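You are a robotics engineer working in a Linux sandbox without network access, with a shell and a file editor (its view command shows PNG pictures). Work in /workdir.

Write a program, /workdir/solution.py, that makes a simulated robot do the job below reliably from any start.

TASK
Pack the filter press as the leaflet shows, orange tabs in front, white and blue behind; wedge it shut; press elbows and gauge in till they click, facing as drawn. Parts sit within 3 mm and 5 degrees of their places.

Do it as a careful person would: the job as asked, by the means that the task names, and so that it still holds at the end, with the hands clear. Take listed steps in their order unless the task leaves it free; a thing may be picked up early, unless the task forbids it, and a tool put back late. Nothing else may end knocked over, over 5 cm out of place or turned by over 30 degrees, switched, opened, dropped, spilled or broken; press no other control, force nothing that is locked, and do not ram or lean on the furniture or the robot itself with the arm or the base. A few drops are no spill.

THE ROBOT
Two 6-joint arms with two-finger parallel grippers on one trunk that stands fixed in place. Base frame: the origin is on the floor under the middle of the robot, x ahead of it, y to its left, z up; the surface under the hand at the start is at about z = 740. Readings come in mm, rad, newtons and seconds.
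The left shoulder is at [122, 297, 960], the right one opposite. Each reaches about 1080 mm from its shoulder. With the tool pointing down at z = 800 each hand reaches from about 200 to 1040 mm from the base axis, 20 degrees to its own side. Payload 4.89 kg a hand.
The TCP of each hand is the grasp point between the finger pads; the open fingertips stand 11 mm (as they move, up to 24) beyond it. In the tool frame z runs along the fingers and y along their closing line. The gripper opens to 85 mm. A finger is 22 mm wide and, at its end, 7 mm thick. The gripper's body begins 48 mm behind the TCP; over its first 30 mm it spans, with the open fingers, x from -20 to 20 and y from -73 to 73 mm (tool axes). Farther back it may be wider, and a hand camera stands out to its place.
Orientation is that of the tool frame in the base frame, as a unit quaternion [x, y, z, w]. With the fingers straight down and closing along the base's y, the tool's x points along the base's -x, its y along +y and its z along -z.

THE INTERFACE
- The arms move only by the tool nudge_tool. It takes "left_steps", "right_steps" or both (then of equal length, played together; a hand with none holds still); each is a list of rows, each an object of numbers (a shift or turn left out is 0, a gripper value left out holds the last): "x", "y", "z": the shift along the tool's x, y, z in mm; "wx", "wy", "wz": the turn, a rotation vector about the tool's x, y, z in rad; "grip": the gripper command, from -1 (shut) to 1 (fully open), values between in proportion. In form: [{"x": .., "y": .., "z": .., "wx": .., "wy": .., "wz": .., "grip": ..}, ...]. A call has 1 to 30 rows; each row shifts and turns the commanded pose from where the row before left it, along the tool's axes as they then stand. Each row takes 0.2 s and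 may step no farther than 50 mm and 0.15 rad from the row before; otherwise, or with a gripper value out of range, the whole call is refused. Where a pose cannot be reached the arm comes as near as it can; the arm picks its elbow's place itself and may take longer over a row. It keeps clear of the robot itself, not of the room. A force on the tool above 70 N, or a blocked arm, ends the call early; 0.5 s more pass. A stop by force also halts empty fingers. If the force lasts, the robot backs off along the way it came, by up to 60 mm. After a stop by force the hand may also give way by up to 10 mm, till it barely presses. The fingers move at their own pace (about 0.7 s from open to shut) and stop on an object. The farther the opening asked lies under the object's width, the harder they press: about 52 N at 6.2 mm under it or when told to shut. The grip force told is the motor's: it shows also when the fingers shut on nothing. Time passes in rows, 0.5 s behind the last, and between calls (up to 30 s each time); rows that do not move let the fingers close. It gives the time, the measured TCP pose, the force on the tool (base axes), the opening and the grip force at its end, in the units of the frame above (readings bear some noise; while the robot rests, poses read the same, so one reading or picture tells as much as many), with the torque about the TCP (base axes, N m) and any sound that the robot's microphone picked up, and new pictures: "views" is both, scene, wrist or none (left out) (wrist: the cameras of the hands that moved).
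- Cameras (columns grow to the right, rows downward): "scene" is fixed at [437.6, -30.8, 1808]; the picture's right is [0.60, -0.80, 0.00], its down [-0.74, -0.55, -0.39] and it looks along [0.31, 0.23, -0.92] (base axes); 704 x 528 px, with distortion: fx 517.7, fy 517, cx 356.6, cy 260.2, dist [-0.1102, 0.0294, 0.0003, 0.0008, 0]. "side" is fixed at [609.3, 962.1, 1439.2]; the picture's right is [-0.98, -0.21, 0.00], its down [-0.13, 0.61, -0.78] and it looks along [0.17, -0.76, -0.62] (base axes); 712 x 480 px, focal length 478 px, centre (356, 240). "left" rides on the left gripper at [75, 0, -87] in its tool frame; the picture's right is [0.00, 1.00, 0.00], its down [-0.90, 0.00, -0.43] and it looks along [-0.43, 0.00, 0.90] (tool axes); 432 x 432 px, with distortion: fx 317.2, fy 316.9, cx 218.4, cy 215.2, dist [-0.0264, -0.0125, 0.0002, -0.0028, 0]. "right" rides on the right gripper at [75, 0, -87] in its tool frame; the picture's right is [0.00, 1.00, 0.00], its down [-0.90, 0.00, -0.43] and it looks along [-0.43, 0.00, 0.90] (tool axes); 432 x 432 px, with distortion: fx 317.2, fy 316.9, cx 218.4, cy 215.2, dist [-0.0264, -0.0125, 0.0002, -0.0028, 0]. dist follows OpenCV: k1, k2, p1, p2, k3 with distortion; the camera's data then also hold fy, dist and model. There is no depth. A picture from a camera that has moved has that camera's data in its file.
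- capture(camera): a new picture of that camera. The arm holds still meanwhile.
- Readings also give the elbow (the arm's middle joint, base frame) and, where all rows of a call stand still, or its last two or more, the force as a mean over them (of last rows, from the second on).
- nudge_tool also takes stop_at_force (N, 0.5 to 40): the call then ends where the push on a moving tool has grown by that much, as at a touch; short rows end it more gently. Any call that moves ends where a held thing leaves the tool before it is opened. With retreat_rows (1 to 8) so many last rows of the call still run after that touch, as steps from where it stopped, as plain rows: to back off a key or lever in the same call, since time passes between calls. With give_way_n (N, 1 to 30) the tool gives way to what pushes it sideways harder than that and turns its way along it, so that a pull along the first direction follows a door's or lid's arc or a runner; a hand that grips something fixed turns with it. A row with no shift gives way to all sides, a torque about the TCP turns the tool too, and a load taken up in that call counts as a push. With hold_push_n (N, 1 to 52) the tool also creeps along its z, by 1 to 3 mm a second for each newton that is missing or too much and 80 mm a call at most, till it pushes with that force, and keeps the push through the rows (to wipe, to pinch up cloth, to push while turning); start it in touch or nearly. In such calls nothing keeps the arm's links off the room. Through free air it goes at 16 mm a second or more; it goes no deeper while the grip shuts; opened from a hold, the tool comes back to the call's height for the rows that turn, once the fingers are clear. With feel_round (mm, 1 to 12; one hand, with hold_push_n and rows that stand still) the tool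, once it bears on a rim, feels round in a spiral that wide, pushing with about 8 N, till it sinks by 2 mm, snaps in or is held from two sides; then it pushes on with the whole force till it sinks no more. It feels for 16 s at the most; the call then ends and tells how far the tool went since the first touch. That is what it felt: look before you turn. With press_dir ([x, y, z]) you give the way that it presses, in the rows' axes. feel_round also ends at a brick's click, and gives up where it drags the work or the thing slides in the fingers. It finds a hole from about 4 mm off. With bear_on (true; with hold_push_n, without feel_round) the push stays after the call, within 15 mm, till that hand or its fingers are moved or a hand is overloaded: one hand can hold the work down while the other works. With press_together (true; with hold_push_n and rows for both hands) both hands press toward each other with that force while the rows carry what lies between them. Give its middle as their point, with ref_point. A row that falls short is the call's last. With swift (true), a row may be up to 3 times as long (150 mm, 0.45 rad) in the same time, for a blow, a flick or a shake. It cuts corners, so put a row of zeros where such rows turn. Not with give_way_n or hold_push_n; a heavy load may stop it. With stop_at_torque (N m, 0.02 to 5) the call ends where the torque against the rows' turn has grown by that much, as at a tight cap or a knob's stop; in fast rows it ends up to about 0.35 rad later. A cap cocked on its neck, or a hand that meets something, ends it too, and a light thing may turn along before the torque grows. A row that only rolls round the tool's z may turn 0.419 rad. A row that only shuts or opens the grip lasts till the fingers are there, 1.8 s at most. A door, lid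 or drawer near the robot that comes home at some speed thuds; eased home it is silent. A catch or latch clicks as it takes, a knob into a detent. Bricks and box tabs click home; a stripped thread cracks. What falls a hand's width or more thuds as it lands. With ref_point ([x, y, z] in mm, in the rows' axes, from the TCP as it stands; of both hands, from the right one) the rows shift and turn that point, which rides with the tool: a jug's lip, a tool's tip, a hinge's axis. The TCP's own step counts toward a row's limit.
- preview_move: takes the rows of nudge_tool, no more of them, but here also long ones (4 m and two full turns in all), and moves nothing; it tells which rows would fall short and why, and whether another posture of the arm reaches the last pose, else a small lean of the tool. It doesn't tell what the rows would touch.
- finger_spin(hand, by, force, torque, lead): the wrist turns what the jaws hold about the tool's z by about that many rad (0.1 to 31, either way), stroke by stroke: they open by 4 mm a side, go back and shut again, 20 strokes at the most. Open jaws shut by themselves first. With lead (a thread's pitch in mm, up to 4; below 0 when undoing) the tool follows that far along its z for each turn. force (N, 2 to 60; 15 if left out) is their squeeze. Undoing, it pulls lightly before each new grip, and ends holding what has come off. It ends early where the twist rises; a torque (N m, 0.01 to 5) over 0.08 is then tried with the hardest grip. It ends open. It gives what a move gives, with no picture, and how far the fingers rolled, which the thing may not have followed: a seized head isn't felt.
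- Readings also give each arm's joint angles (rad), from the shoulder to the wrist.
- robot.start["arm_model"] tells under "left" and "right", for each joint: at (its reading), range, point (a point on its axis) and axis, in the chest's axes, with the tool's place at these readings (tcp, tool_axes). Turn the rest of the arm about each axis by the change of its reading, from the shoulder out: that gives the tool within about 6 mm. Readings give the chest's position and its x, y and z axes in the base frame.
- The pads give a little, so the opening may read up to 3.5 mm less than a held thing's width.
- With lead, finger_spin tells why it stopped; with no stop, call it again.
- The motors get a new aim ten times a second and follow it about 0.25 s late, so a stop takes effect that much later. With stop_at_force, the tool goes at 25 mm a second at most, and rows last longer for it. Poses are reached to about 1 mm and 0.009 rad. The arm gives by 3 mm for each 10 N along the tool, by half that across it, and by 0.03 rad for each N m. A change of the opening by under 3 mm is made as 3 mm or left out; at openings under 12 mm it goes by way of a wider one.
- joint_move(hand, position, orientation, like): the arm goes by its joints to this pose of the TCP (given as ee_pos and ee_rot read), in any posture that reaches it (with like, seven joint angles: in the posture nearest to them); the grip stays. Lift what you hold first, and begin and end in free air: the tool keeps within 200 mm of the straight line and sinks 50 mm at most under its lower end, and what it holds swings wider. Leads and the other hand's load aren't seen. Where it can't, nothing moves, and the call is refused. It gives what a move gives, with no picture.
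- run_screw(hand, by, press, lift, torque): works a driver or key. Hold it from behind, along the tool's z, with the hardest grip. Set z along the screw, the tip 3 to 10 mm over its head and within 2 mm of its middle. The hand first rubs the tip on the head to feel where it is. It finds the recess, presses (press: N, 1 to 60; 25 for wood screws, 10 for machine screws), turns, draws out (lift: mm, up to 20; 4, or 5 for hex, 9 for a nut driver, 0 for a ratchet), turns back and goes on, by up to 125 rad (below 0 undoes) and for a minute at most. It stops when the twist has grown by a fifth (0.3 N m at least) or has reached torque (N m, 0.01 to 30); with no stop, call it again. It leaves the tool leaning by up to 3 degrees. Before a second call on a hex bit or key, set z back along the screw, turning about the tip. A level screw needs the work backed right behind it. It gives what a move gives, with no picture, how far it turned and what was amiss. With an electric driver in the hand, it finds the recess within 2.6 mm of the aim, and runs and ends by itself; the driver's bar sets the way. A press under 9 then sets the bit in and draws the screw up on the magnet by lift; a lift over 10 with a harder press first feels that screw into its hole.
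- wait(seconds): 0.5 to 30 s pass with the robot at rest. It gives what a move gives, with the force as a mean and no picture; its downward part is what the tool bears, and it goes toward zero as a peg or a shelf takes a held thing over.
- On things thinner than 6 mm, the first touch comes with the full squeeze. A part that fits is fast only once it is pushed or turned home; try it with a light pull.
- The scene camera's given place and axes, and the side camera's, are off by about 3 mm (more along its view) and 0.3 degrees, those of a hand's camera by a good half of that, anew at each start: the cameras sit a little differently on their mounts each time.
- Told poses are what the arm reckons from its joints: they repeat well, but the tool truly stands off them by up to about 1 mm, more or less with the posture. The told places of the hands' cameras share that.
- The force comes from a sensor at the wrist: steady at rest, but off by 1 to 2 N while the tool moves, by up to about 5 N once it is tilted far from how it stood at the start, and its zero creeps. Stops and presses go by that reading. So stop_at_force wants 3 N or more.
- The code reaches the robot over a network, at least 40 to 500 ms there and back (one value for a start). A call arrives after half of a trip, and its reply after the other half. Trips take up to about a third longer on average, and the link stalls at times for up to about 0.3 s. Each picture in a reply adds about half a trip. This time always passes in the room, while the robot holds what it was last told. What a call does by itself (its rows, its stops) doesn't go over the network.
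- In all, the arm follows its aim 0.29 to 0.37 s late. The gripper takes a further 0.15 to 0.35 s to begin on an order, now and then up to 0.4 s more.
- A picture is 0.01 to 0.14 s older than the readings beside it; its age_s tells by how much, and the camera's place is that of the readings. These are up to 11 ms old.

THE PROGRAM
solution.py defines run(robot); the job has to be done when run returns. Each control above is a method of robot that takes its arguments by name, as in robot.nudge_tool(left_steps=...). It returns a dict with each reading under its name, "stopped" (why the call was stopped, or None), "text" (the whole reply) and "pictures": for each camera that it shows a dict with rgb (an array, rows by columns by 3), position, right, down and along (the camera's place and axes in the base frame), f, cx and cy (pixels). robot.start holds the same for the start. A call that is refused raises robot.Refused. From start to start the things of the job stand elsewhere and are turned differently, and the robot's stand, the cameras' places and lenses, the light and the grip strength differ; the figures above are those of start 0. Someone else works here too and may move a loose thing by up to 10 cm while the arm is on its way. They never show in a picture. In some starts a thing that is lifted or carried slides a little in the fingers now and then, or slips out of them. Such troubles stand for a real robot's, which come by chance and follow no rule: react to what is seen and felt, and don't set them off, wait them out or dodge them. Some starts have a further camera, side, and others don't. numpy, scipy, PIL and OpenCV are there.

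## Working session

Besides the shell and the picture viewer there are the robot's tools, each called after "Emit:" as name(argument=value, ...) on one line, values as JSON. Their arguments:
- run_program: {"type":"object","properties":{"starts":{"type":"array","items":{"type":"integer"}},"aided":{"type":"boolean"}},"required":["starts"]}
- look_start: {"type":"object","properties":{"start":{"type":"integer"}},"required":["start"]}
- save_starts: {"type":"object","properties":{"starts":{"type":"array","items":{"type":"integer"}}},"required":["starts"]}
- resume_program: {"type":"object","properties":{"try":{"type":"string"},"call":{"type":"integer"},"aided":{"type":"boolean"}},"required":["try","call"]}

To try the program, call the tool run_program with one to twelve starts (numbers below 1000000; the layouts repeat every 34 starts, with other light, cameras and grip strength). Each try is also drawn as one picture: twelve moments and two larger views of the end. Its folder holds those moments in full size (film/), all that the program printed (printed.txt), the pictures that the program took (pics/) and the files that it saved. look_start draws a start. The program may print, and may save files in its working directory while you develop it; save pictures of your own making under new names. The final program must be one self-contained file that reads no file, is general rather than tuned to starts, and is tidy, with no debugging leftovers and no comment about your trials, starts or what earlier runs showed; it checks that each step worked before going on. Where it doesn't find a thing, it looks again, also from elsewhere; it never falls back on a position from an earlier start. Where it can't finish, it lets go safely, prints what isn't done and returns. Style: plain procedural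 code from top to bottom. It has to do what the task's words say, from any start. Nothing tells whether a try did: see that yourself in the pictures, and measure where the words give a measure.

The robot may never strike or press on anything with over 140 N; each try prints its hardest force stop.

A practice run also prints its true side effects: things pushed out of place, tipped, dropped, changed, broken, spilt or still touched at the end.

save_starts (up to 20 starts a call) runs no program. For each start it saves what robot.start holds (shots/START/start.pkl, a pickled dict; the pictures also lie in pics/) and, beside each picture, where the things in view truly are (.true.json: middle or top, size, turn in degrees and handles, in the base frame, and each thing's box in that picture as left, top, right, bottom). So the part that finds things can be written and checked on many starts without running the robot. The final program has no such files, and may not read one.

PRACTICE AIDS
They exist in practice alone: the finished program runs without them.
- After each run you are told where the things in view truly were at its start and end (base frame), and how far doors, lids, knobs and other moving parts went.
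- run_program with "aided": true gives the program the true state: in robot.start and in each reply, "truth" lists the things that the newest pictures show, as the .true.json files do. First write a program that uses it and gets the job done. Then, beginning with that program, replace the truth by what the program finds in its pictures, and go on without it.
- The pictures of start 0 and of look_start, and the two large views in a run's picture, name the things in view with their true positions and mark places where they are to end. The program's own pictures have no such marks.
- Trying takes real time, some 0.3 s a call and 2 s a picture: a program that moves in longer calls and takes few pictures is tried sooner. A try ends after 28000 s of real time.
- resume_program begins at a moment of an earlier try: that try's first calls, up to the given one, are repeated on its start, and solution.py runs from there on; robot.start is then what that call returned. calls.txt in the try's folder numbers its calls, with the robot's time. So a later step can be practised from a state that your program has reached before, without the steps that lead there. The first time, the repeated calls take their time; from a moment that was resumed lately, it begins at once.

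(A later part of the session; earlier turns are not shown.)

```bash
cd /workdir; cat src/p4_looking.py
```

```text
# ---------------------------------------------------------------- looking

CELL = 5.0
CELLS = np.stack(np.meshgrid(np.arange(-200, 1500, CELL), np.arange(-1400, 1400, CELL), [0.0]), -1)[:, :, 0]
# What betrays a thing from afar: colour, height and size of its blot, and how far its middle may be from that.
BLOTS = {"stand": ("green", 60, 60, 160), "full frame rack": ("orange", 90, 50, 80),
         "full plate rack": ("blue", 90, 60, 90), "leaflet": ("white", 130, 70, 160), "bar": ("grey", 17, 18, 90),
         "red elbow": ("red", 10, 8, 20), "blue elbow": ("blue", 10, 8, 20), "gauge": ("black", 16, 12, 26)}
BLOTS.update({kind: (colour.replace("pale", "white"), 14, 22, 48) for kind, (colour, _, _) in PLATES.items()})
ROUGH, SURE = 0.36, 0.55


def calibrate(hand, shot):
    """Find how the hand's camera truly sits, from the edges of the open finger pads."""
    view = make_view(shot, np.ones(3))
    view["pose"] = inv(state["tool"][hand]) @ view["pose"]
    results, best = [], np.eye(4)
    for offsets in (grid(6, 2, (X, Y, Z)), grid(6, 1, (Z,))):
        for offset in offsets:
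            pads = new_thing("pad edges", shift(offset) @ best)
            fit([pads], [view], (3, 3, 3, 0.01, 0.01, 0.01), view["pose"], (5, 4, 3, 2, 1.5))
            results.append((edge_share([pads], [view]), pads["pose"]))
        score, best = ranked(results)[-1]
    if score > state["lens"][hand]["score"]:
        state["lens"][hand] = dict(view, score=score, pose=inv(best) @ view["pose"])


def photograph(camera):
    """What a camera sees, with the arms as they stand."""
    if camera in state["views"]:
        return state["views"][camera]
    shot = state["robot"].capture(camera=camera)["pictures"][camera]
    gains = state["gains"].setdefault(camera, [])
    gain = wood_gain(shot["rgb"])
    if gain is not None:
        gains.append(gain)
    hands = [gripper(state["tool"][hand], state["width"][hand]) for hand in HANDS]
    view = make_view(shot, np.median(gains, axis=0) if gains else np.ones(3), hands, 0.003)
    if camera in HANDS:
        if state["width"][camera] >= 85 and state["lens"][camera]["score"] < 0.95:
            calibrate(camera, shot)
        view["pose"] = state["tool"][camera] @ state["lens"][camera]["pose"]
    state["views"][camera] = view
    return view


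def look(points, distance, group=(), unlike=()):
    """Take a picture with a free hand, from where it sees most of the points and unlike the views given."""
    target, options = (points.min(0) + points.max(0)) / 2, []
    points = points[::len(points) // 60 + 1]
    busy = [gripper(state["tool"][hand], state["width"][hand]) for hand in HANDS if state["held"][hand]]
    for hand in HANDS:
        if state["held"][hand]:
            continue
        lens = state["lens"][hand]
        aim = carry(lens["pose"], distance * unit(np.array([0, -0.2, 1])))
        sideways = np.cross(unit((target - state["arms"][hand]["points"][0]) * (1, 1, 0)), Z)
        leans = [turn(sideways, lean) for lean in (0, 18, 36, 50, -18)]
        leans += [turn(turn(Z, swing)[:3, :3] @ sideways, lean) for swing in (60, -60) for lean in (30, 50) if busy or unlike]
        tools = [lean @ turn(Z, yaw) @ turn(Y, 180) for lean in leans for yaw in range(0, 360, 30)]
        tools = [shift(target - carry(tool, aim)) @ tool for tool in tools]
        joints, reached, _ = solve_arm(hand, [state["aim"][hand], *tools])
        for index in np.flatnonzero(reached[1:] & (joints[1:, 2] > 0.3)):
            tool = tools[index]
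            view = dict(lens, pose=tool @ lens["pose"], hands=[gripper(tool, 85), *busy])
            ray = unit(target - view["pose"][:3, 3])
            cost = 1 + ray[2] - (2 + 2 * len(busy)) * in_sight(view, points, list(group)).mean()
            likeness = [ray @ unit(target - other["pose"][:3, 3]) for other in unlike]
            cost += sum(4 * max(0, alike - 0.75) + (alike > 0.97) for alike in likeness)
            options.append((cost + 0.02 * abs(joints[1 + index] - joints[0]).sum(), hand, tool))
    for _, hand, tool in ranked(options):
        if clearance(hand, [tool], 85, others() + busy, None, busy[0]["pose"] if busy else None)[0] > 12:
            with contextlib.suppress(NoWay):
                travel(hand, tool, 85)
                return photograph(hand)
    raise NoWay("no camera gets a close view")


def more_views(part, views, count):
    """These views of a part and further ones from other sides, up to so many, as far as the hands can get them."""
    with contextlib.suppress(NoWay):
        while len(views) < count:
            views = [*views, look(carry(part["pose"], part["shape"]["hull"]), 150 + size_of(part), [part], views)]
    return views


def top_points(group):
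    skin, _ = gather(group, "skin", "skin_colour")
    return skin[skin[:, 1, 2] > 0.5, 0]


def over_table(points):
    column, row = np.rint((points[:, :2] - CELLS[0, 0, :2]) / CELL).astype(int).T
    return np.pad(state["top"], 1)[np.clip(row + 1, 0, len(CELLS) + 1), np.clip(column + 1, 0, CELLS.shape[1] + 1)]


def map_table(view):
    """Which cells belong to the table: the convex hull of the largest wooden patch."""
    wood = colour_at(view, project(view, CELLS + Z * state["table"]), CHANNELS.index("wood")) > 0.5
    patches = cv2.morphologyEx(wood.astype(np.uint8), cv2.MORPH_OPEN, np.ones((5, 5), np.uint8))
    count, labels, sizes, _ = cv2.connectedComponentsWithStats(cv2.dilate(patches, np.ones((9, 9), np.uint8)))
    if count < 2:
        return None
    largest = patches * (labels == 1 + sizes[1:, cv2.CC_STAT_AREA].argmax())
    return cv2.fillConvexPoly(np.zeros_like(patches), cv2.convexHull(cv2.findNonZero(largest)), 1) > 0


def blots(view, kind, anywhere=False):
    """The likeliest spots for a thing, by its colour where no other thing explains that: on bare table, or anywhere."""
    colour, height, size, _ = BLOTS[kind]
    eye, points = view["pose"][:3, 3], CELLS + Z * (state["table"] + height)
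    pixels, match = project(view, points[state["top"]]), np.zeros(state["top"].shape)
    share, behind = first_hit(eye, points[state["top"]], others() + view["hands"], 2 + 0.004 * (eye[2] - state["table"]))
    own = {tint for tint, _, _ in COLOURS[colour]}
    unlike = np.array([name == "grey" and colour == "white" or bool(parts) and own.isdisjoint(part[0] for part in parts)
                       for name, parts in COLOURS.items()])
    match[state["top"]] = telling_colours(view, pixels, behind)[:, CHANNELS.index(colour)]
    match[state["top"]] *= (share == 1) | (anywhere & unlike[behind])
    match[match < 0.2] = 0
    density = cv2.GaussianBlur(match, (0, 0), size / CELL)
    if size < 25:
        density -= cv2.GaussianBlur(match, (0, 0), 2.5 * size / CELL)
    spots = []
    while len(spots) < 3 and density.max() > 0.04:
        point = points.reshape(-1, 3)[density.argmax()]
        density[norm(points - point, axis=2) < 3 * size] = 0
        spots.append(eye + (point - eye) * first_hit(eye, point[None], others() if anywhere else [])[0] - Z * height)
    return spots


def rests(kind):
    """The poses in which a thing may rest on the table, with its middle over the origin."""
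    if kind in PLATES:
        poses = [shift(Z * PLATES[kind][1] / 2) @ turn(Y, 90 * side) for side in (1, -1)]
    elif kind.endswith("elbow"):
        poses = [shift(Z * 8.4) @ turn(X, 90 * side) @ turn(Z, 8.5 * side) for side in (1, -1)]
    elif kind == "gauge":
        poses = [shift(Z * 8.6) @ turn(X, 90 * side) for side in (1, -1)]
    else:
        poses = [np.eye(4)]
    return [shift(-carry(pose, shape_of(kind)["middle"]) * (1, 1, 0)) @ pose for pose in poses]


def seek(thing, views, spot, reach):
    """Find a thing that rests near a spot on the table, however it is turned. Returns the agreement."""
    small = reach < 60
    yaws = range(0, 180 if thing["kind"].endswith(("rack", "bar")) else 360, 15 if small else 6)
    thing["pose"] = np.eye(4)
    poses = [shift(spot) @ turn(Z, yaw) @ rest for rest in rests(thing["kind"]) for yaw in yaws]
    if thing["kind"] == "leaflet":
        poses = [pose for pose in poses if pose[:2, 1] @ unit(spot[:2]) > 0.5]
    return hunt([thing], views, poses, grid(reach, reach / (8 if small else 13)), LYING if small else STANDING, tries=5)


def overviews():
    """Views of the table: of the fixed cameras first, then of the hands, beginning where those saw nothing."""
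    want = np.ones(CELLS.shape[:2], np.float32)
    for camera in ("scene", "side"):
        if camera in state["robot"].start["pictures"]:
            park_free_hands()
            view = photograph(camera)
            if state["top"] is None:
                state["top"] = map_table(view)
                if state["top"] is None:
                    raise Trouble("the table is not found")
            yield view
            if camera == "scene":
                want[state["top"]] -= 0.9 * in_sight(view, CELLS[state["top"]] + Z * (state["table"] + 8), [])
    want *= state["top"] & (np.minimum(*(norm((CELLS - arm["points"][0])[..., :2], axis=2) for arm in state["arms"].values())) < 1050)
    for thing in others():
        local = carry(inv(thing["pose"]), CELLS + Z * state["table"])[..., :2]
        want[((local > thing["shape"]["low"][:2] - 10) & (local < thing["shape"]["high"][:2] + 10)).all(2)] *= 0.1
    for _ in range(10):
        spot = CELLS.reshape(-1, 3)[cv2.GaussianBlur(want, (0, 0), 70 / CELL).argmax()]
        distance = norm(CELLS - spot, axis=2)
        near = (distance < 170) & (want >= 0.5 * want[distance < 170].max())
        want[distance < 70] *= 0.2
        try:
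            view = look(CELLS[near] + Z * (state["table"] + 8), 400)
        except NoWay:
            want[near] = 0
            continue
        yield view
        want[want > 0] *= 1 - 0.97 * in_sight(view, CELLS[want > 0] + Z * (state["table"] + 8), [])


def spot_in(view, thing):
    """The poses in which a view shows a thing well enough, best first."""
    found = []
    for spot in blots(view, thing["kind"]):
        found.append((seek(thing, [view], spot, BLOTS[thing["kind"]][3]), thing["pose"]))
        thing["pose"] = None
        if found[-1][0] > SURE + 0.15:
            break
    return [pose for score, pose in ranked(found)[::-1] if score > ROUGH]


def with_riders(thing):
    """A stand or rack and all that sits in it."""
    return [thing] + [rider for rider in others(thing) if rider["on"] is thing]


def swings(axes, angles):
    return [axes @ turn(Z, angle) @ inv(axes) for angle in angles]


def track(group, views, freedom, reach, axes=None, motions=(np.eye(4),)):
    """Correct the pose of things that are about where they are thought to be. Returns the agreement."""
    poses = [thing["pose"] for thing in group]
    axes = shift(middle(group[0])) if axes is None else axes
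    fit(group, views, freedom, axes)
    score, fitted = agreement(group, views), [thing["pose"] for thing in group]
    if score < 0.8:
        put(group, poses)
        wide = hunt(group, views, motions, grid(reach, reach / 5, axes[:3, :2].T), freedom, axes, 2 + len(motions) // 10)
        if wide > score + 0.04:
            return wide
        put(group, fitted)
    return score


def hanging_axes(plate):
    return plate["pose"] @ shift((0, 0, 90))


def track_plate(plate, views):
    """Correct the pose of a hanging plate and see which side its tab is on."""
    results, before = [], plate["pose"]
    for yaw in (0, 180) if PLATES[plate["kind"]][2] else (0,):
        plate["pose"] = before @ turn(Z, yaw)
        results.append((track([plate], views, HANGING, 10, hanging_axes(plate)) - yaw / 9000, plate["pose"]))
    score, plate["pose"] = ranked(results)[-1]
    return score


def unpack_rack(rack, views):
    """Tell the plates of a full rack apart, and how they hang."""
    kind = rack["kind"][5:]
    poses = [rack["pose"] @ shift((x, 0, 0)) for x in rack_slots(kind)]
    lug = [(x, y, 95) for x in (-3, 0, 3) for y in range(-48, 49, 4)]
    match = [{name: sum(colour_at(view, project(view, carry(pose, lug)), CHANNELS.index(PLATES[name][0])).mean()
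                        for view in views) for name in RACKS[kind]} for pose in poses]
    order = max(set(itertools.permutations(RACKS[kind])), key=lambda names: sum(map(dict.get, match, names)))
    plates = [dict(new_thing(name, pose), on=rack) for name, pose in zip(order, poses)]
    rack.update(kind=kind, shape=shape_of(kind))
    world.extend(plates)
    for plate in plates * 2:
        track_plate(plate, views)
    usual = sum(plate["pose"][:3, 0] for plate in plates if PLATES[plate["kind"]][2])
    for plate in plates:
        if not PLATES[plate["kind"]][2] and plate["pose"][:3, 0] @ usual < 0:
            plate["pose"] = plate["pose"] @ turn(Z, 180)


def inspect(thing):
    """Look at a roughly found thing from close by and correct its pose. Returns whether it is truly there."""
    group, kind = with_riders(thing), thing["kind"]
    size = size_of(thing)
    if kind == "leaflet":
        thing["doubt"] = 8
        return True
    views = [look(top_points(group), 175 + 0.38 * size, group)]
    if size < 170:
        score = seek(thing, views, middle(thing) * (1, 1, 0) + Z * state["table"], 24)
    else:
        motions = swings(shift(middle(thing)), (0, -4, 4) + (180,) * (kind == "stand"))
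        score = hunt(group, views, motions, grid(20, 4), STANDING, tries=2)
    if score < SURE - 0.1:
        return False
    if kind != "bar":
        views.append(look(top_points(group), 175 + 0.38 * size, group, views))
        fit(group, views, LYING if size < 170 else (10, 10, 4, 0.1, 0.1, 5))
    if agreement(group, views) < SURE:
        return False
    if kind == "stand" and abs(thing["pose"][2, 3] - state["table"]) > 3.5:
        state["table"] = thing["pose"][2, 3]
    if size > 170:
        thing["pose"][2, 3] = state["table"]
        fit(group, views, SETTLED)
    if kind.startswith("full"):
        unpack_rack(thing, views)
    thing["doubt"] = 0
    return True


def find(things):
    """Look for things all over the table, until they are all found or no view is left."""
    for view in overviews():
        guesses = []
        for thing in things:
            if thing["pose"] is None:
                guesses.append((thing, spot_in(view, thing)))
                thing.update(pose=next(iter(guesses[-1][1]), None), doubt=15)
        for thing, poses in guesses:
            for thing["pose"] in poses:
                with contextlib.suppress(NoWay):
                    if inspect(thing):
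                        break
            else:
                thing["pose"] = None
        if all(thing["pose"] is not None for thing in things):
            return


def locate(part, spot, reach):
    """Look from several sides whether a part lies near a spot, on the table or on other things."""
    region, views = spot + grid(reach, reach / 3), []
    for _ in range(2):
        views.append(look(region, 200 + 1.2 * reach, unlike=views))
    if rummage(part, views, spot + Z * 10, reach) < ROUGH:
        return False
    for _ in range(2):
        before = middle(part)
        score = rummage(part, more_views(part, [], 3) or views, before, size_of(part) / 4)
        if score > SURE + 0.15 or norm(middle(part) - before) < 5:
            break
    return score > SURE


def find_part(part):
    """Look for a lost part: where it was last, wherever a view shows its colour, and at last in the stand and racks."""
    first = [(np.minimum(part["last"], (np.inf, np.inf, state["table"] + 50)), 110)] if "last" in part else []
    later = ((spot, 15 + size_of(part) / 2) for view in overviews() for spot in blots(view, part["kind"], True))
    inside = [(carry(thing["pose"], (x, 0, 50)), 85) for thing in fixtures() if thing["kind"] != "bar" for x in (-65, 65)]
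    tried = []
    for spot, reach in itertools.chain(first, later, inside):
        if all(norm(spot - other) > 30 for other in tried):
            tried.append(spot)
            with contextlib.suppress(Trouble):
                if locate(part, spot, reach):
                    part["doubt"] = 0
                    return
            part["pose"] = None
    raise Trouble(f"the {part['kind']} is not found")


def fixtures():
    return [thing for thing in others() if thing["kind"] in ("stand", "bar", *RACKS)]


def take_stock():
    """See where the stand, the racks and the bar are now, and how the plates hang in the stand."""
    for thing in fixtures():
        group, score = with_riders(thing), 0
        poses = [member["pose"] for member in group]
        with contextlib.suppress(NoWay):
            for reach, angles in ((120, range(-48, 49, 6)), (20, (0, -4, 4))):
                before = thing["pose"]
                view = look(top_points(group), 175 + 0.38 * size_of(thing), group)
                fit(group, [view], STANDING)
                score, fitted = agreement(group, [view]), [member["pose"] for member in group]
                wide = hunt(group, [view], swings(shift(middle(thing)), angles), grid(reach, reach / 12), STANDING)
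                if wide < score + 0.08:
                    put(group, fitted)
                score = max(score, wide)
                if sum(apart(before, thing["pose"])) < 10:
                    break
        if score < ROUGH:
            put(group, poses)
        elif thing["kind"] == "stand":
            for plate in group[1:]:
                before = plate["pose"]
                if plate["kind"] in PLATES and track([plate], [view], HANGING, 25, hanging_axes(plate)) < SURE:
                    plate["pose"] = before


def refresh(view):
    """Correct the poses of the stand, the racks and the bar, as far as a close view shows them."""
    for thing in fixtures():
        group = with_riders(thing)
        if in_sight(view, top_points(group), group).mean() > 0.15:
            poses, motions = [member["pose"] for member in group], swings(shift(middle(thing)), (0, -3, 3))
            if track(group, [view], SETTLED, 10, None, motions) < 0.25:
                put(group, poses)
                if not state["stocked"]:
                    raise Mishap(f"the {thing['kind']} is not where it was")


def aligned(view):
    """The same view, with its camera's place corrected so that the stand in it is where it is thought to be."""
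    group = with_riders(state["stand"])
    poses = [thing["pose"] for thing in group]
    fit(group, [view], (2, 2, 2, 0.1, 0.1, 0.2))
    correction = poses[0] @ inv(group[0]["pose"])
    put(group, poses)
    return dict(view, pose=correction @ view["pose"], hands=[dict(hand, pose=correction @ hand["pose"]) for hand in view["hands"]])
```

```bash
cd /workdir; cat src/p5_planning.py
```

```text
# ---------------------------------------------------------------- planning

def grip_sites(kind):
    """Where a part can be taken: point, closing line, way in, width, tilts, depths, side steps, cost, fit to seat it."""
    tilts = range(-45, 46, 15)
    if kind in PLATES:
        _, thickness, tab = PLATES[kind]
        around, sides = range(-180, 180, 15), (1, -1)
        faces = [(tab, 110), *((side * y, 88) for side in sides for y in (24, 44))]
        faces += [(side * y, z) for side in sides for y, z in ((30, 62), (28, 34), (8, 30)) if kind != "wedge"]
        return [((0, tab, 107), Y, -Z, 18, range(-90, 91, 10), (8, 5, 2), (0, 4, 8), 0, True),
                ((0, 0, 55), Y, X, 70, around, (5, 2), (0, 10), 0.5, False),
                *(((0, y, 60), Z, X, 70, around, (5, 2), (0,), 1, False) for y in (-16, -4, 4, 16)),
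                *(((0, y, z), X, -Z, thickness, around, (10, 5), (0,), 1.5, False) for y, z in faces),
                *(((0, side * 48, 90.25), Z, X, 9.5, around, (5, 2), (0,), 2, False) for side in sides)]
    rolled = [turn(Z, roll + side)[:3, :3] for roll in (0, 8.5, -8.5, 20, -20) for side in (0, 180)]
    sites = [((0, 0, 3), roll @ X, roll @ Y, 17, tilts, (6.5, 4.5, 3), (0, 3, 6), 0, False) for roll in rolled]
    if kind == "gauge":
        rims = [turn(Y, swing)[:3, :3] @ roll for swing in (0, 30, -30, 55, -55) for roll in rolled[:2]]
        return sites + [((0, 0, 35), Y, -Z, 16.4, tilts, (6, 0), (0,), 0, True),
                        *(((0, 0, 35), rim @ X, rim @ Y, 43.4, tilts, (6, 3), (0, 5), 1, False) for rim in rims)]
    return sites + [((0, 0, 20), Y, -Z, 16.8, tilts, (8, 6, 4), (0,), 0, True),
                    *(((0, 0, 9), Z, roll @ Y, 35.3, tilts, (6, 3), (0, 5), 1, False) for roll in rolled[:6])]


@functools.cache
def grasps_of(kind):
    """All ways to hold a part: the tool's pose in the part's frame, with width, opening and cost."""
    shape, grasps = shape_of(kind), []
    for point, closing, inward, width, tilts, depths, asides, cost, seats in grip_sites(kind):
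        fingers = gripper(None, width + 4)["shape"]["hull"]
        fingers = fingers[fingers[:, 2] > -65]
        for tilt, deep, aside in itertools.product(tilts, depths, {side * step for step in asides for side in (1, -1)}):
            pose = pointing(inward, closing, point) @ turn(Y, tilt) @ shift((aside, 0, deep - fingertip(width)))
            if depth(shape, carry(pose, fingers)).min() > 0.8:
                price = cost + 0.25 * (depths[0] - deep) + 0.07 * abs(aside)
                grasps += [dict(pose=pose @ turn(Z, flip), width=width, opening=min(85, width + spare), seats=seats,
                                cost=price + (13 - spare) * 0.15) for flip in (0, 180) for spare in (13, 7)]
    return grasps


def rise_of(kind):
    """How far a part is lifted, and from how high it is let down."""
    return 110 if kind in PLATES else 45


def reachable(hand, kind, pose, grasps, slack=1.0):
    """Those grasps that a hand reaches with the part in this pose, each with its cost there."""
    holds = np.array([grasp["pose"] for grasp in grasps])
    tools = pose @ holds
    lean = np.degrees(np.arccos(np.clip(-tools[:, 2, 2], -1, 1)))
    tips = np.array([[(x, y * (grasp["width"] / 2 + 7), fingertip(grasp["width"]), 1) for x in (-8, 8) for y in (-1, 1)]
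                     for grasp in grasps])
    keep = np.flatnonzero((lean < 62) & ((tips * tools[:, None, 2]).sum(2).min(1) > state["table"] + 1))
    if len(keep) == 0:
        return []
    tools = tools[keep]
    joints, reached, _ = zip(*(solve_arm(hand, poses) for poses in (tools, tools @ BACK, shift(Z * rise_of(kind)) @ tools)))
    bend = np.min(joints, axis=0)[:, 2]
    reached = np.all(reached, axis=0) & (bend > 0.22 + 0.14 * slack)
    stretch = np.clip(0.7 - bend, 0, 1) + np.clip(abs(joints[0][:, 5]) - 2.6, 0, 1)
    costs = (lean[keep] / 28) ** 2 + 2 * stretch + 0.08 * abs(joints[0][:, 5])
    for who, failed in state["failures"]:
        costs += (who == hand) * np.clip(2 - norm((holds[keep] - failed)[:, :3] * (2, 2, 2, 0.07), axis=(1, 2)), 0, 2)
    return [(grasps[i]["cost"] + cost, grasps[i]) for i, cost, fine in zip(keep, costs, reached) if fine]


def has_room(hand, part, pose, grasp, slack=1.0):
    """Whether the hand can come, close, lift, lower, open and leave with the part in this pose."""
    tool, things = pose @ grasp["pose"], others(part)
    lifted = [shift(Z * share * rise_of(part["kind"])) @ tool for share in (0, 0.3, 1)]
    backed = [tool @ shift(BACK[:3, 3] * share) for share in (0, 0.25, 0.6, 1)]
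    return (clearance(hand, backed, grasp["opening"], things).min() > slack
            and clearance(hand, lifted, grasp["width"], things).min() > slack)


def way_out(hand, part, grasp):
    """Poses of the tool that lift a part out from between other things, found by a random tree if it cannot go
    straight up; or None."""
    tool, things, random = part["pose"] @ grasp["pose"], others(part), state["random"]
    load = carry(inv(grasp["pose"]), np.vstack([part["shape"]["hull"], part["shape"]["skin"][:, 0]]))
    probes = carry(inv(grasp["pose"]), part["shape"]["middle"] + 0.4 * size_of(part) * np.vstack([np.eye(3), -np.eye(3)]))
    at_start = min(clearance(hand, [tool], grasp["width"], things, load)[0], 0)

    def marks(poses):
        return (probes @ poses[:, :3, :3].transpose(0, 2, 1) + poses[:, None, :3, 3]).reshape(len(poses), -1) / 6 ** 0.5

    def free(poses):
        wanted = np.minimum(at_start - 0.5 + 0.1 * norm(marks(poses) - marks(tool[None]), axis=1), 1)
        reached = solve_arm(hand, poses)[1]
        if reached.any():
            reached[reached] = clearance(hand, poses[reached], grasp["width"], things, load) > wanted[reached]
        return reached

    top = carry(tool, load)[:, 2].min() + rise_of(part["kind"])
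    nodes, parents, fresh = tool[None], [None], [0]
    for _ in range(70):
        for index in sorted(fresh, key=lambda index: -nodes[index, 2, 3])[:3]:
            path = steps(nodes[index], shift(Z * max(top - carry(nodes[index], load)[:, 2].min(), 5)) @ nodes[index], 5)
            if free(np.array(path[:3])).all() and free(np.array(path)).all():
                while index:
                    path, index = [nodes[index], *path], parents[index]
                return path
        targets = np.array([shift(sway[:3] * 40 + Z * 50) @ turn(sway[3:], 30, middle(part)) @ tool
                            for sway in random.normal(size=(60, 6)) * random.uniform(0.2, 1.3, (60, 1))])
        nearest = cdist(marks(targets), marks(nodes)).argmin(1)
        grown = np.array([steps(nodes[index], target, 4, 3)[0] for index, target in zip(nearest, targets)])
        fine = free(grown)
        fresh = range(len(nodes), len(nodes) + fine.sum())
        nodes, parents = np.concatenate([nodes, grown[fine]]), parents + list(nearest[fine])
    return None


def seating_grasps(hand, part, goal):
    """The best few grasps with which a hand can seat a part."""
    options = reachable(hand, part["kind"], goal, [grasp for grasp in grasps_of(part["kind"]) if grasp["seats"]])
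    options = (option for option in ranked(options) if has_room(hand, part, goal, option[1]))
    return list(itertools.islice(options, 24))


def can_place(hand, part, pose, grasp, slack):
    return bool(reachable(hand, part["kind"], pose, [grasp], slack)) and has_room(hand, part, pose, grasp, slack)


def hands_fit(giver, taker, slack=1.5):
    """Whether one hand can take a part from the other with these grasps, and the other can leave."""
    if not -0.7 < giver["pose"][:3, 2] @ taker["pose"][:3, 2] < 0.7:
        return False
    for still, moving in ((giver, taker), (taker, giver)):
        hull = gripper(None, moving["opening"])["shape"]["hull"]
        for share in (0, 0.3, 0.65):
            points = carry(inv(still["pose"]) @ moving["pose"] @ shift(BACK[:3, 3] * share), hull)
            if (depth(gripper(None, still["width"])["shape"], points) - np.clip(-0.08 * hull[:, 2], 0, 8)).min() < slack:
                return False
    return True


def free_spots(part):
    """Spots of bare table, best first: far from things, farther from the table's edges, near both arms and the stand."""
    bare = state["top"].copy()
    for thing in others(part):
        local = carry(inv(thing["pose"]), CELLS + Z * middle(thing)[2])
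        bare &= ((local < thing["shape"]["low"]) | (local > thing["shape"]["high"])).any(2)
    room, inland = (cv2.distanceTransform(cells.astype(np.uint8), cv2.DIST_L2, 5) * CELL for cells in (bare, state["top"]))
    far = np.maximum(*(norm((CELLS - arm["points"][0])[..., :2], axis=2) for arm in state["arms"].values()))
    detour = norm((CELLS - carry(state["stand"]["pose"], SEATS[-1][1]))[..., :2], axis=2)
    merit = np.minimum(room, 70) + 0.6 * np.minimum(inland, 180) - 0.3 * np.maximum(far - 760, 0) - 0.15 * detour
    merit[room < 35] = -np.inf
    spots = []
    while len(spots) < 14 and np.isfinite(merit.max()):
        spots.append(CELLS.reshape(-1, 3)[merit.argmax()] + Z * state["table"])
        merit[norm((CELLS - spots[-1])[..., :2], axis=2) < 60] = -np.inf
    return spots[state["detours"] % 8:] + spots[:state["detours"] % 8]


def meeting_pose(hand, part, giver, taker):
    """A pose of the part, best low over bare table, in which this hand can give it to the other; or None."""
    ours, theirs = giver["pose"][:3, 2], taker["pose"][:3, 2]
    upright = inv(pointing(-unit(ours + theirs), unit(ours - theirs), part["shape"]["middle"]))
    across = unit((state["arms"][OTHER[hand]]["points"][0] - state["arms"][hand]["points"][0]) * (1, 1, 0))
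    spots = free_spots(part) + [middle(state["stand"]) * (1, 1, 0) + Z * state["table"]]
    leans = [(abs(yaw) + abs(lean), turn(Z, yaw) @ pointing(Z, across, (0, 0, 0)) @ turn(Y, lean) @ upright)
             for yaw in (0, 20, -20, 40, -40) for lean in (0, 20, -20, 40, -40)]
    options = [(index * 10 + cost + height / 2, shift(spot + Z * height) @ pose)
               for index, spot in enumerate(spots) for height in (80, 120, 160, 200, 260) for cost, pose in leans]
    poses = np.array([pose for _, pose in ranked(options)])
    for who, grasp in ((hand, giver), (OTHER[hand], taker)):
        for back in (np.eye(4), BACK):
            if len(poses):
                joints, reached, _ = solve_arm(who, poses @ grasp["pose"] @ back)
                poses = poses[reached & (joints[:, 2] > 0.55) & (abs(joints[:, 5]) < 2.75)]
    things, load = others(part), carry(inv(giver["pose"]), part["shape"]["hull"])
    for pose in poses[:300]:
        ours, theirs = pose @ giver["pose"], pose @ taker["pose"]
        if (clearance(hand, [ours, ours @ BACK], 40, things, load, theirs).min() > 15
                and clearance(OTHER[hand], [theirs, theirs @ BACK], 40, things, None, ours).min() > 15):
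            return pose
    return None


def taking_grasps(giver, options, slacks=(2.5,)):
    """Those of the grasps, each with its cost, that go with the giver's."""
    return (option for slack in slacks for option in options if hands_fit(giver, option[1], slack))


def picks(parts):
    """All ways to pick up one of the parts, best first."""
    options = [(cost, hand, part, grasp) for part in parts for hand in HANDS
               for cost, grasp in reachable(hand, part["kind"], part["pose"], grasps_of(part["kind"]))]
    return ranked(options)


def pick_to_seat(parts, goal):
    """Hand, part and grasp of the best pick that leads to the seat, at once or through the other hand; or None."""
    options, plans = picks(parts), []
    for cost, hand, part, grasp in options:
        if plans and cost > ranked(plans)[0][0] - 0.1:
            break
        if grasp["seats"]:
            there = reachable(hand, part["kind"], goal, [grasp])
            if there and has_room(hand, part, part["pose"], grasp) and has_room(hand, part, goal, grasp):
                plans.append((cost + there[0][0] - grasp["cost"], hand, part, grasp))
    if not plans:
        seating = {hand: seating_grasps(OTHER[hand], parts[0], goal) for hand in HANDS}
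        for cost, hand, part, grasp in options:
            if not seating[hand] or plans and cost + seating[hand][0][0] > ranked(plans)[0][0]:
                continue
            taker = has_room(hand, part, part["pose"], grasp) and next(taking_grasps(grasp, seating[hand]), None)
            if taker and (not plans or cost + taker[0] < plans[-1][0]) and meeting_pose(hand, part, grasp, taker[1]) is not None:
                plans.append((cost + taker[0], hand, part, grasp))
    return ranked(plans)[0][1:] if plans else None


def resting_places(hand, part, grasps, slack):
    """Where the hand can put the part down, best first: a rack or None for bare table, the pose, and one of the grasps."""
    slots = [(rack, [rack["pose"] @ shift((x, 0, 0)) @ turn(Z, yaw) for yaw in (0, 180)])
             for rack in others() if rack["kind"] in RACKS and part["kind"] in PLATES for x in rack_slots(rack["kind"])]
    spots = [(None, [shift(spot) @ turn(Z, yaw) @ rest for rest in rests(part["kind"]) for yaw in range(0, 360, 30)])
             for spot in free_spots(part)]
    for rack, poses in slots + spots:
        options = [(ranked(reachable(hand, part["kind"], shift(Z * 2) @ pose, grasps, slack)), pose) for pose in poses]
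        for _, there, pose in ranked((there[0][0], there, pose) for there, pose in options if there)[:4]:
            hull = carry(pose, part["shape"]["hull"]) + Z * 12
            if gaps(hull, np.zeros(len(hull)), others(part, rack)).min() > 8:
                fitting = (grasp for _, grasp in there[:40] if has_room(hand, part, shift(Z * 2) @ pose, grasp, slack))
                yield from ((rack, pose, grasp) for grasp in itertools.islice(fitting, 1))


def best_rest(hand, part, grasps, goal, slack):
    """The first resting place from which the part can go on to its seat; or None."""
    for rack, pose, grasp in itertools.islice(resting_places(hand, part, grasps, slack), 30):
        now, part["pose"] = part["pose"], pose
        onward = pick_to_seat([part], goal)
        part["pose"] = now
        if onward:
            return rack, pose, grasp
    return None


def pick_to_rest(parts, goal):
    """Hand, part and grasp of a pick that leads to a better resting place, else of the best pick; or None."""
    options = [(hand, part, grasp) for _, hand, part, grasp in picks(parts) if has_room(hand, part, part["pose"], grasp)]
    for hand in dict.fromkeys(option[0] for option in options):
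        part = next(part for who, part, _ in options if who == hand)
        rest = best_rest(hand, part, [grasp for who, one, grasp in options if who == hand and one is part], goal, 1.5)
        if rest:
            return hand, part, rest[2]
    return options[0] if options else None
```

```bash
cd /workdir; cat src/p6_handling.py src/p9_main.py
```

```text
# ---------------------------------------------------------------- handling

def seat_pose(part, offset=(0, 0, 0)):
    return state["stand"]["pose"] @ shift(np.add(part["seat"], offset))


def misfit(part):
    """Distance and angle between a part and its seat."""
    return apart(part["pose"], seat_pose(part), part["shape"]["middle"])


def is_within(part, distance, degrees):
    return part["pose"] is not None and np.all(np.less(misfit(part), (distance, degrees)))


def tool_for(hand, pose):
    """Where the tool is when the part in it has this pose."""
    return pose @ inv(state["held"][hand][1])


def grasp_now(hand):
    return dict(state["grasp"][hand], pose=inv(state["held"][hand][1]))


def can_seat(hand, part):
    return state["grasp"][hand]["seats"] and can_place(hand, part, seat_pose(part), grasp_now(hand), -1 if part["kind"] in PLATES else -3)


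def measure(hand, views):
    """See how the part sits in the fingers: it may have slid, swung between the pads or rolled."""
    part = state["held"][hand][0]
    before, axes = part["pose"], state["tool"][hand] @ shift((0, 0, 20)) @ turn(X, 90)
    flat = part["kind"] in PLATES or part["kind"] == "gauge" and state["grasp"][hand]["seats"]
    freedom = (3, 3, 0.6, 1, 1, 5) if flat else (3, 3, 0.8, 4, 4, 6)
    rolls = swings(before, (0,) if flat else range(-24, 25, 12))
    motions = [swing @ roll for swing in swings(axes, range(-24, 25, 8)) for roll in rolls]
    if track([part], views, freedom, 10, axes, motions) < SURE:
        part["pose"] = before
        views = more_views(part, views, len(views) + 1)
        score, fitted = track([part], views, freedom, 16, axes, motions), part["pose"]
        if score > SURE or rummage(part, views, carry(before, part["shape"]["middle"]), 25) < score + 0.05:
            part["pose"] = fitted
        if agreement([part], views) < SURE - 0.1:
            part["pose"] = before
            raise Trouble(f"the {part['kind']} is not made out in the {hand} hand")
    hold(hand, part)


def recheck(part, view):
    """Correct the pose of a resting part, and of the things around it."""
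    refresh(view)
    before = part["pose"]
    if part["kind"] not in PLATES or not part["on"]:
        score = track([part], [view], LYING, 10, None, swings(shift(middle(part)), (0, -15, 15)))
    elif part["on"] is state["stand"]:
        score = track([part], [view], HANGING, 10, hanging_axes(part))
    else:
        score = track_plate(part, [view])
    if score < SURE - 0.1:
        part["pose"] = before
        if part["on"] and not state["stocked"]:
            raise Mishap(f"the {part['kind']} is not made out where it was")
        lose(part, "is not where it was")


def approach(hand, part, grasp):
    """Bring the open hand up to a part and look at it. Returns whether it is still as the grasp was planned for."""
    park(OTHER[hand])
    before = part["pose"]
    try:
        travel(hand, before @ grasp["pose"] @ BACK, grasp["opening"])
        recheck(part, photograph(hand))
    except Trouble:
        state["failures"].append((hand, grasp["pose"]))
        raise
    distance, degrees = apart(before, part["pose"], part["shape"]["middle"])
    return distance < 7 and degrees < 10 and has_room(hand, part, part["pose"], grasp, 0)


def close_on(hand, part, grasp):
    """Go in from close by, shut the fingers and feel whether the part is between them."""
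    tool = part["pose"] @ grasp["pose"]
    slide(hand, tool @ shift((0, 0, -50)))
    if slide(hand, tool, 7) and apart(tool, state["tool"][hand])[0] > 3:
        problem = "met something on its way to"
    else:
        set_width(hand, 0)
        if abs(state["width"][hand] - grasp["width"]) < 3:
            state["grasp"][hand] = grasp
            hold(hand, part)
            return
        problem = "missed"
        set_width(hand, grasp["opening"])
    slide(hand, tool @ BACK)
    state["failures"].append((hand, grasp["pose"]))
    raise Trouble(f"the {hand} hand {problem} the {part['kind']}")


def let_go(hand):
    state["held"][hand] = None
    set_width(hand, state["grasp"][hand]["opening"])
    slide(hand, state["aim"][hand] @ BACK, 15)


def take(hand, part, grasp):
    """Pick a part up."""
    if not approach(hand, part, grasp):
        return
    close_on(hand, part, grasp)
    below, plugged, hung = state["aim"][hand], part["clicked"], part["on"] and part["kind"] in PLATES
    path = not part["on"] and way_out(hand, part, grasp_now(hand))
    path = path or steps(below, shift(Z * rise_of(part["kind"])) @ below, 5)
    part.update(on=None, clicked=False)
    if send(hand, path, stop_at_force=40 if plugged else 15):
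        reached = np.argmin([sum(apart(pose, state["aim"][hand])) for pose in path])
        send(hand, [*path[:reached][::-1], below], stop_at_force=8)
        let_go(hand)
        state["failures"].append((hand, grasp["pose"]))
        part["clicked"] = part["kind"] not in PLATES and is_within(part, 5, 180)
        lose(part, "does not come loose")
    if not hung:
        measure(hand, [photograph(hand)])


def hand_over(hand, part, takers):
    """Pass the part to the other hand, in the first of these grasps that works. Returns whether there is a way to."""
    other = OTHER[hand]
    meetings = ((meeting_pose(hand, part, grasp_now(hand), grasp), grasp) for _, grasp in itertools.islice(takers, 3))
    pose, grasp = next((meeting for meeting in meetings if meeting[0] is not None), (None, None))
    if pose is None:
        return False
    travel(hand, tool_for(hand, pose))
    travel(other, part["pose"] @ grasp["pose"] @ BACK, grasp["opening"])
    measure(hand, [photograph(hand), photograph(other)])
    if hands_fit(grasp_now(hand), grasp, 0.3) and apart(part["pose"] @ grasp["pose"] @ BACK, state["aim"][other])[0] < 30:
        close_on(other, part, grasp)
        let_go(hand)
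        measure(other, [photograph(hand), photograph(other)])
    return True


def regrasp(hand, part):
    """Work toward a grasp that seats the part: through the other hand, or by way of a resting place."""
    giver, goal = grasp_now(hand), seat_pose(part)
    if hand_over(hand, part, taking_grasps(giver, seating_grasps(OTHER[hand], part, goal), (2.5, 1))):
        return
    rest = best_rest(hand, part, [giver], goal, 0.5)
    if rest is None:
        holds = ranked((grasp["cost"], grasp) for grasp in grasps_of(part["kind"]) if not grasp["seats"])
        seating = seating_grasps(hand, part, goal)
        relays = (option for option in taking_grasps(giver, holds) if any(taking_grasps(option[1], seating)))
        if hand_over(hand, part, relays):
            return
        rest = next(resting_places(hand, part, [giver], 0.5), None)
        if rest is None and hand_over(hand, part, taking_grasps(giver, holds, (2.5, 1))):
            return
    put_down(hand, part, rest)


def lower(hand, pose, force):
    """Let the held part down to a pose. If it meets something on the way, lift it again."""
    above, part = state["aim"][hand], state["held"][hand][0]
    if slide(hand, tool_for(hand, pose), force) and part["pose"][2, 3] > pose[2, 3] + 4.5:
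        slide(hand, above)
        raise Mishap(f"the {part['kind']} met something on its way down")


def hover(hand, part, base, place):
    """Bring the part to a place in the frame of a thing, and correct that by what the cameras see of both.

    A fitting hides its stem from the camera of its own hand, so the other hand looks from the side.
    """
    park(OTHER[hand])
    for _ in range(3):
        travel(hand, tool_for(hand, base["pose"] @ place))
        views = [photograph(hand)]
        refresh(views[0])
        if part["kind"] not in PLATES and base is state["stand"]:
            views += [aligned(view) for view in more_views(part, views, 2)[1:]]
        measure(hand, views)
        goal = tool_for(hand, base["pose"] @ place)
        distance, degrees = apart(goal, state["aim"][hand])
        if distance < 12 and degrees < 5:
            other = gripper(state["tool"][OTHER[hand]], 85)
            if clearance(hand, [goal, shift(Z * -50) @ goal], 35, [other], None, other["pose"]).min() < 8:
                park(OTHER[hand])
            slide(hand, goal)
            return
    raise Trouble(f"the {part['kind']} does not sit still in the {hand} hand")


def put_down(hand, part, rest):
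    """Put the part in a resting place: in a rack or on bare table."""
    if rest is None:
        raise NoWay(f"there is no place to put the {part['kind']} down")
    rack, pose, _ = rest
    base = rack or dict(pose=np.eye(4))
    place = inv(base["pose"]) @ pose
    hover(hand, part, base, shift(Z * rise_of(part["kind"])) @ place)
    lower(hand, base["pose"] @ shift(Z * 0.5) @ place, 6)
    let_go(hand)
    part.update(pose=base["pose"] @ place, on=rack)


def hang(hand, plate):
    """Let a plate down onto the rails a little behind the pack and slide it up; the wedge goes straight in."""
    stand, wedge = state["stand"], plate["kind"] == "wedge"
    lag = max([0] + [carry(inv(seat_pose(one)), middle(one))[0] for one in with_riders(stand)[1:] if one["kind"] in PLATES])
    gap = 0 if wedge else 5 + lag * (lag > 2)
    hover(hand, plate, stand, shift(np.add(plate["seat"], (gap, 0, rise_of(plate["kind"])))))
    if not can_seat(hand, plate):
        return
    if wedge:
        lower(hand, seat_pose(plate, (0, 0, -2)), 25)
    else:
        lower(hand, seat_pose(plate, (gap, 0, 0.5)), 8)
        slide(hand, shift(stand["pose"][:3, 0] * -(gap + 1.5)) @ state["aim"][hand], 12, 1.5)
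    let_go(hand)
    plate.update(pose=seat_pose(plate), on=stand)
    for one in with_riders(stand)[1:]:
        if gap > 5 and one["kind"] in PLATES:
            one["pose"] = seat_pose(one)


def push_down(hand, *forces, **options):
    """Bear straight down with these forces, one after the other."""
    for force in forces:
        down = list(map(float, -state["aim"][hand][2, :3]))
        send(hand, [state["aim"][hand]] * 12, hold_push_n=force, press_dir=down, **options)


def press_in(hand, part):
    """Feel a fitting into its socket and press until it clicks; let go only if it stands in the socket."""
    hover(hand, part, state["stand"], shift(np.add(part["seat"], (0, 0, 25))))
    if not can_seat(hand, part):
        return
    above, clicks, goal = state["aim"][hand], state["clicks"], seat_pose(part)
    slide(hand, tool_for(hand, goal), 6, 2)
    push_down(hand, 10)
    if part["pose"][2, 3] > goal[2, 3] + 4.5:
        push_down(hand, 52, feel_round=4)
    if state["clicks"] == clicks and part["pose"][2, 3] < goal[2, 3] + 4.5:
        push_down(hand, 52, 2)
    part["clicked"] = state["clicks"] > clicks
    if not part["clicked"]:
        carried, part["pose"] = state["held"][hand], goal
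        hold(hand, part)
        views = [aligned(view) for view in more_views(part, [photograph(hand)], 2)]
        if track([part], views, PLUGGED, 2, None, swings(goal, (0, -10, 10))) < SURE or not is_within(part, 6, 15):
            state["held"][hand] = carried
            slide(hand, above, 40)
            raise Trouble(f"the {part['kind']} did not go into its socket")
    let_go(hand)
    part.update(pose=goal, on=state["stand"])


def check(part):
    """Measure a part in the stand from close by. Returns whether it is seen there."""
    plate, before, points = part["kind"] in PLATES, part["pose"], top_points([part])
    views = []
    for hand in HANDS:
        view = dict(state["lens"][hand], pose=state["tool"][hand] @ state["lens"][hand]["pose"], hands=[])
        if norm(view["pose"][:3, 3] - middle(part)) < 330 and in_sight(view, points, [part]).mean() > 0.3:
            views.append(photograph(hand))
    for count in (1, 2) if plate else (2, 3):
        part["pose"] = before
        views = more_views(part, views, count)
        if not views:
            return False
        refresh(views[0])
        before = part["pose"]
        seen = [views[0], *map(aligned, views[1:])]
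        if plate:
            score = track([part], seen, HANGING, 10, hanging_axes(part))
        else:
            score = track([part], seen, PLUGGED, 3, None, swings(before, range(-30, 31, 10)))
        if score > SURE and is_within(part, 2, 2.5):
            break
    if score < SURE - 0.1:
        part["pose"] = before
    return score >= SURE - 0.1


def adjust(part):
    """Set a part right that is in the stand but not quite home: shift a plate, or press a fitting with the fingertips."""
    options = [(cost, hand, grasp) for hand in HANDS for cost, grasp in seating_grasps(hand, part, part["pose"])[:1]]
    if not options:
        raise NoWay(f"no hand gets at the {part['kind']} in the stand")
    _, hand, grasp = ranked(options)[0]
    if not approach(hand, part, grasp):
        return
    if part["kind"] in PLATES:
        close_on(hand, part, grasp)
        slide(hand, tool_for(hand, seat_pose(part, (0, 0, -2 if part["kind"] == "wedge" else 0.3))), 15, 1)
        let_go(hand)
    else:
        tool = part["pose"] @ grasp["pose"]
        tool[:3, 3] = carry(part["pose"], Z * part["shape"]["high"][2]) - tool[:3, 2] * fingertip(0)
        above, clicks = shift(Z * 20) @ tool, state["clicks"]
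        send(hand, steps(state["aim"][hand], above) + [above] * 5, 0)
        slide(hand, shift(Z * -6) @ tool, 6, 2)
        push_down(hand, 52, 2)
        slide(hand, above)
        part["clicked"] = state["clicks"] > clicks
    part["pose"] = seat_pose(part)


# ---------------------------------------------------------------- the job

def start_up(robot):
    world.clear()
    state.update(robot=robot, table=TABLE, top=None, clicks=0, stocked=False, detours=0, failures=[], tool={}, width={}, gains={}, grasp={},
                 random=np.random.default_rng(0),
                 held=dict.fromkeys(HANDS), parked=dict.fromkeys(HANDS, False),
                 arms={hand: read_arm(robot.start, hand) for hand in HANDS},
                 lens={hand: dict(score=-1) for hand in HANDS})
    note(robot.start)
    state["aim"] = dict(state["tool"])
    for hand in HANDS:
        calibrate(hand, robot.start["pictures"][hand])


def survey():
    """Find all that the job needs, and all that is in its way."""
    kinds = ("stand", "leaflet", "full frame rack", "full plate rack", "bar", "red elbow", "blue elbow", "gauge")
    things = [new_thing(kind) for kind in kinds]
    world.extend(things)
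    state["stand"] = things[0]
    find(things)
    for thing in things:
        if thing["pose"] is None and size_of(thing) < 100:
            find_part(thing)
        elif thing["pose"] is None and thing["kind"] not in ("bar", "leaflet"):
            raise Trouble(f"the {thing['kind']} is not found")


def part_for(seat):
    return next((thing for thing in world if thing["seat"] == seat), None)


def is_home(part, strict):
    """Whether a part sits in its seat; strictly, with room for the error of measuring."""
    if part["kind"] in PLATES:
        return not holder(part) and (is_within(part, 2.3, 2.7) if strict else is_within(part, 3, 5))
    return part["clicked"] and is_within(part, 4, 4 if strict else 5)


def advance(kind, seat):
    """Take the next step that brings a part of this kind to its seat. Returns whether it is there."""
    part, goal = part_for(seat), state["stand"]["pose"] @ shift(seat)
    hand = part and holder(part)
    if hand and can_seat(hand, part):
        (hang if kind in PLATES else press_in)(hand, part)
    elif hand:
        regrasp(hand, part)
    elif part and not part["redo"] and is_within(part, 8, 35):
        part["on"] = state["stand"]
        if not check(part):
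            lose(part, "is not in its seat")
        if is_home(part, part["tries"] < 2):
            return True
        part["tries"] += 1
        part["redo"] = part["clicked"] or part["tries"] % 4 == 0
        if not part["redo"] and is_within(part, 8, 35):
            adjust(part)
    else:
        parts = [part] if part else [thing for thing in others() if thing["kind"] == kind and not thing["seat"]]
        pick = pick_to_seat(parts, goal) or pick_to_rest(parts, goal)
        if not pick and state["stocked"]:
            lose(parts[0], "cannot be picked up")
        if not pick:
            raise Mishap(f"the {kind} cannot be picked up")
        pick[1].update(seat=seat, redo=False)
        take(*pick)
    return False


def install(kind, seat):
    """Bring a part of this kind to its seat, and put up with what goes wrong on the way."""
    state.update(stocked=False, detours=0, failures=[])
    upset = False
    for _ in range(24):
        lost = [thing for thing in world if thing["pose"] is None and "last" in thing]
        for part in lost:
            find_part(part)
        try:
            if upset:
                upset, state["stocked"] = False, True
                take_stock()
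            if advance(kind, seat):
                return
        except Trouble as trouble:
            print(f"Trying again: {trouble}.")
            upset = isinstance(trouble, Mishap)
            if isinstance(trouble, NoWay):
                state["detours"] += 1
                with contextlib.suppress(Trouble):
                    park_free_hands()
    raise Trouble(f"the {kind} does not get to its place")


def final_check():
    """Measure all parts once more, and set right what the later steps have shifted."""
    for _, seat in SEATS:
        part = part_for(seat)
        with contextlib.suppress(Trouble):
            if check(part) and not is_home(part, False) and not part["clicked"] and is_within(part, 8, 35):
                adjust(part)
                check(part)


def free_hands():
    """Put down what a hand still holds, and move both arms clear."""
    for hand in HANDS:
        try:
            if state["held"][hand]:
                part = state["held"][hand][0]
                put_down(hand, part, next(resting_places(hand, part, [grasp_now(hand)], 0.5), None))
        except Trouble:
            with contextlib.suppress(Trouble):
                slide(hand, shift(Z * (state["table"] - state["aim"][hand][2, 3])) @ state["aim"][hand], 5)
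                if state["held"][hand]:
                    let_go(hand)
    with contextlib.suppress(Trouble):
        park_free_hands()


def run(robot):
    start_up(robot)
    try:
        survey()
        for kind, seat in SEATS:
            install(kind, seat)
        final_check()
    except Trouble as trouble:
        print(f"Giving up: {trouble}.")
    undone = [f"{kind} (part {number})" for number, (kind, seat) in enumerate(SEATS, 1)
              if not (part_for(seat) and is_home(part_for(seat), False))]
    free_hands()
    print("Not in place: " + ", ".join(undone) + "." if undone else "The press is packed, wedged and fitted.")
```

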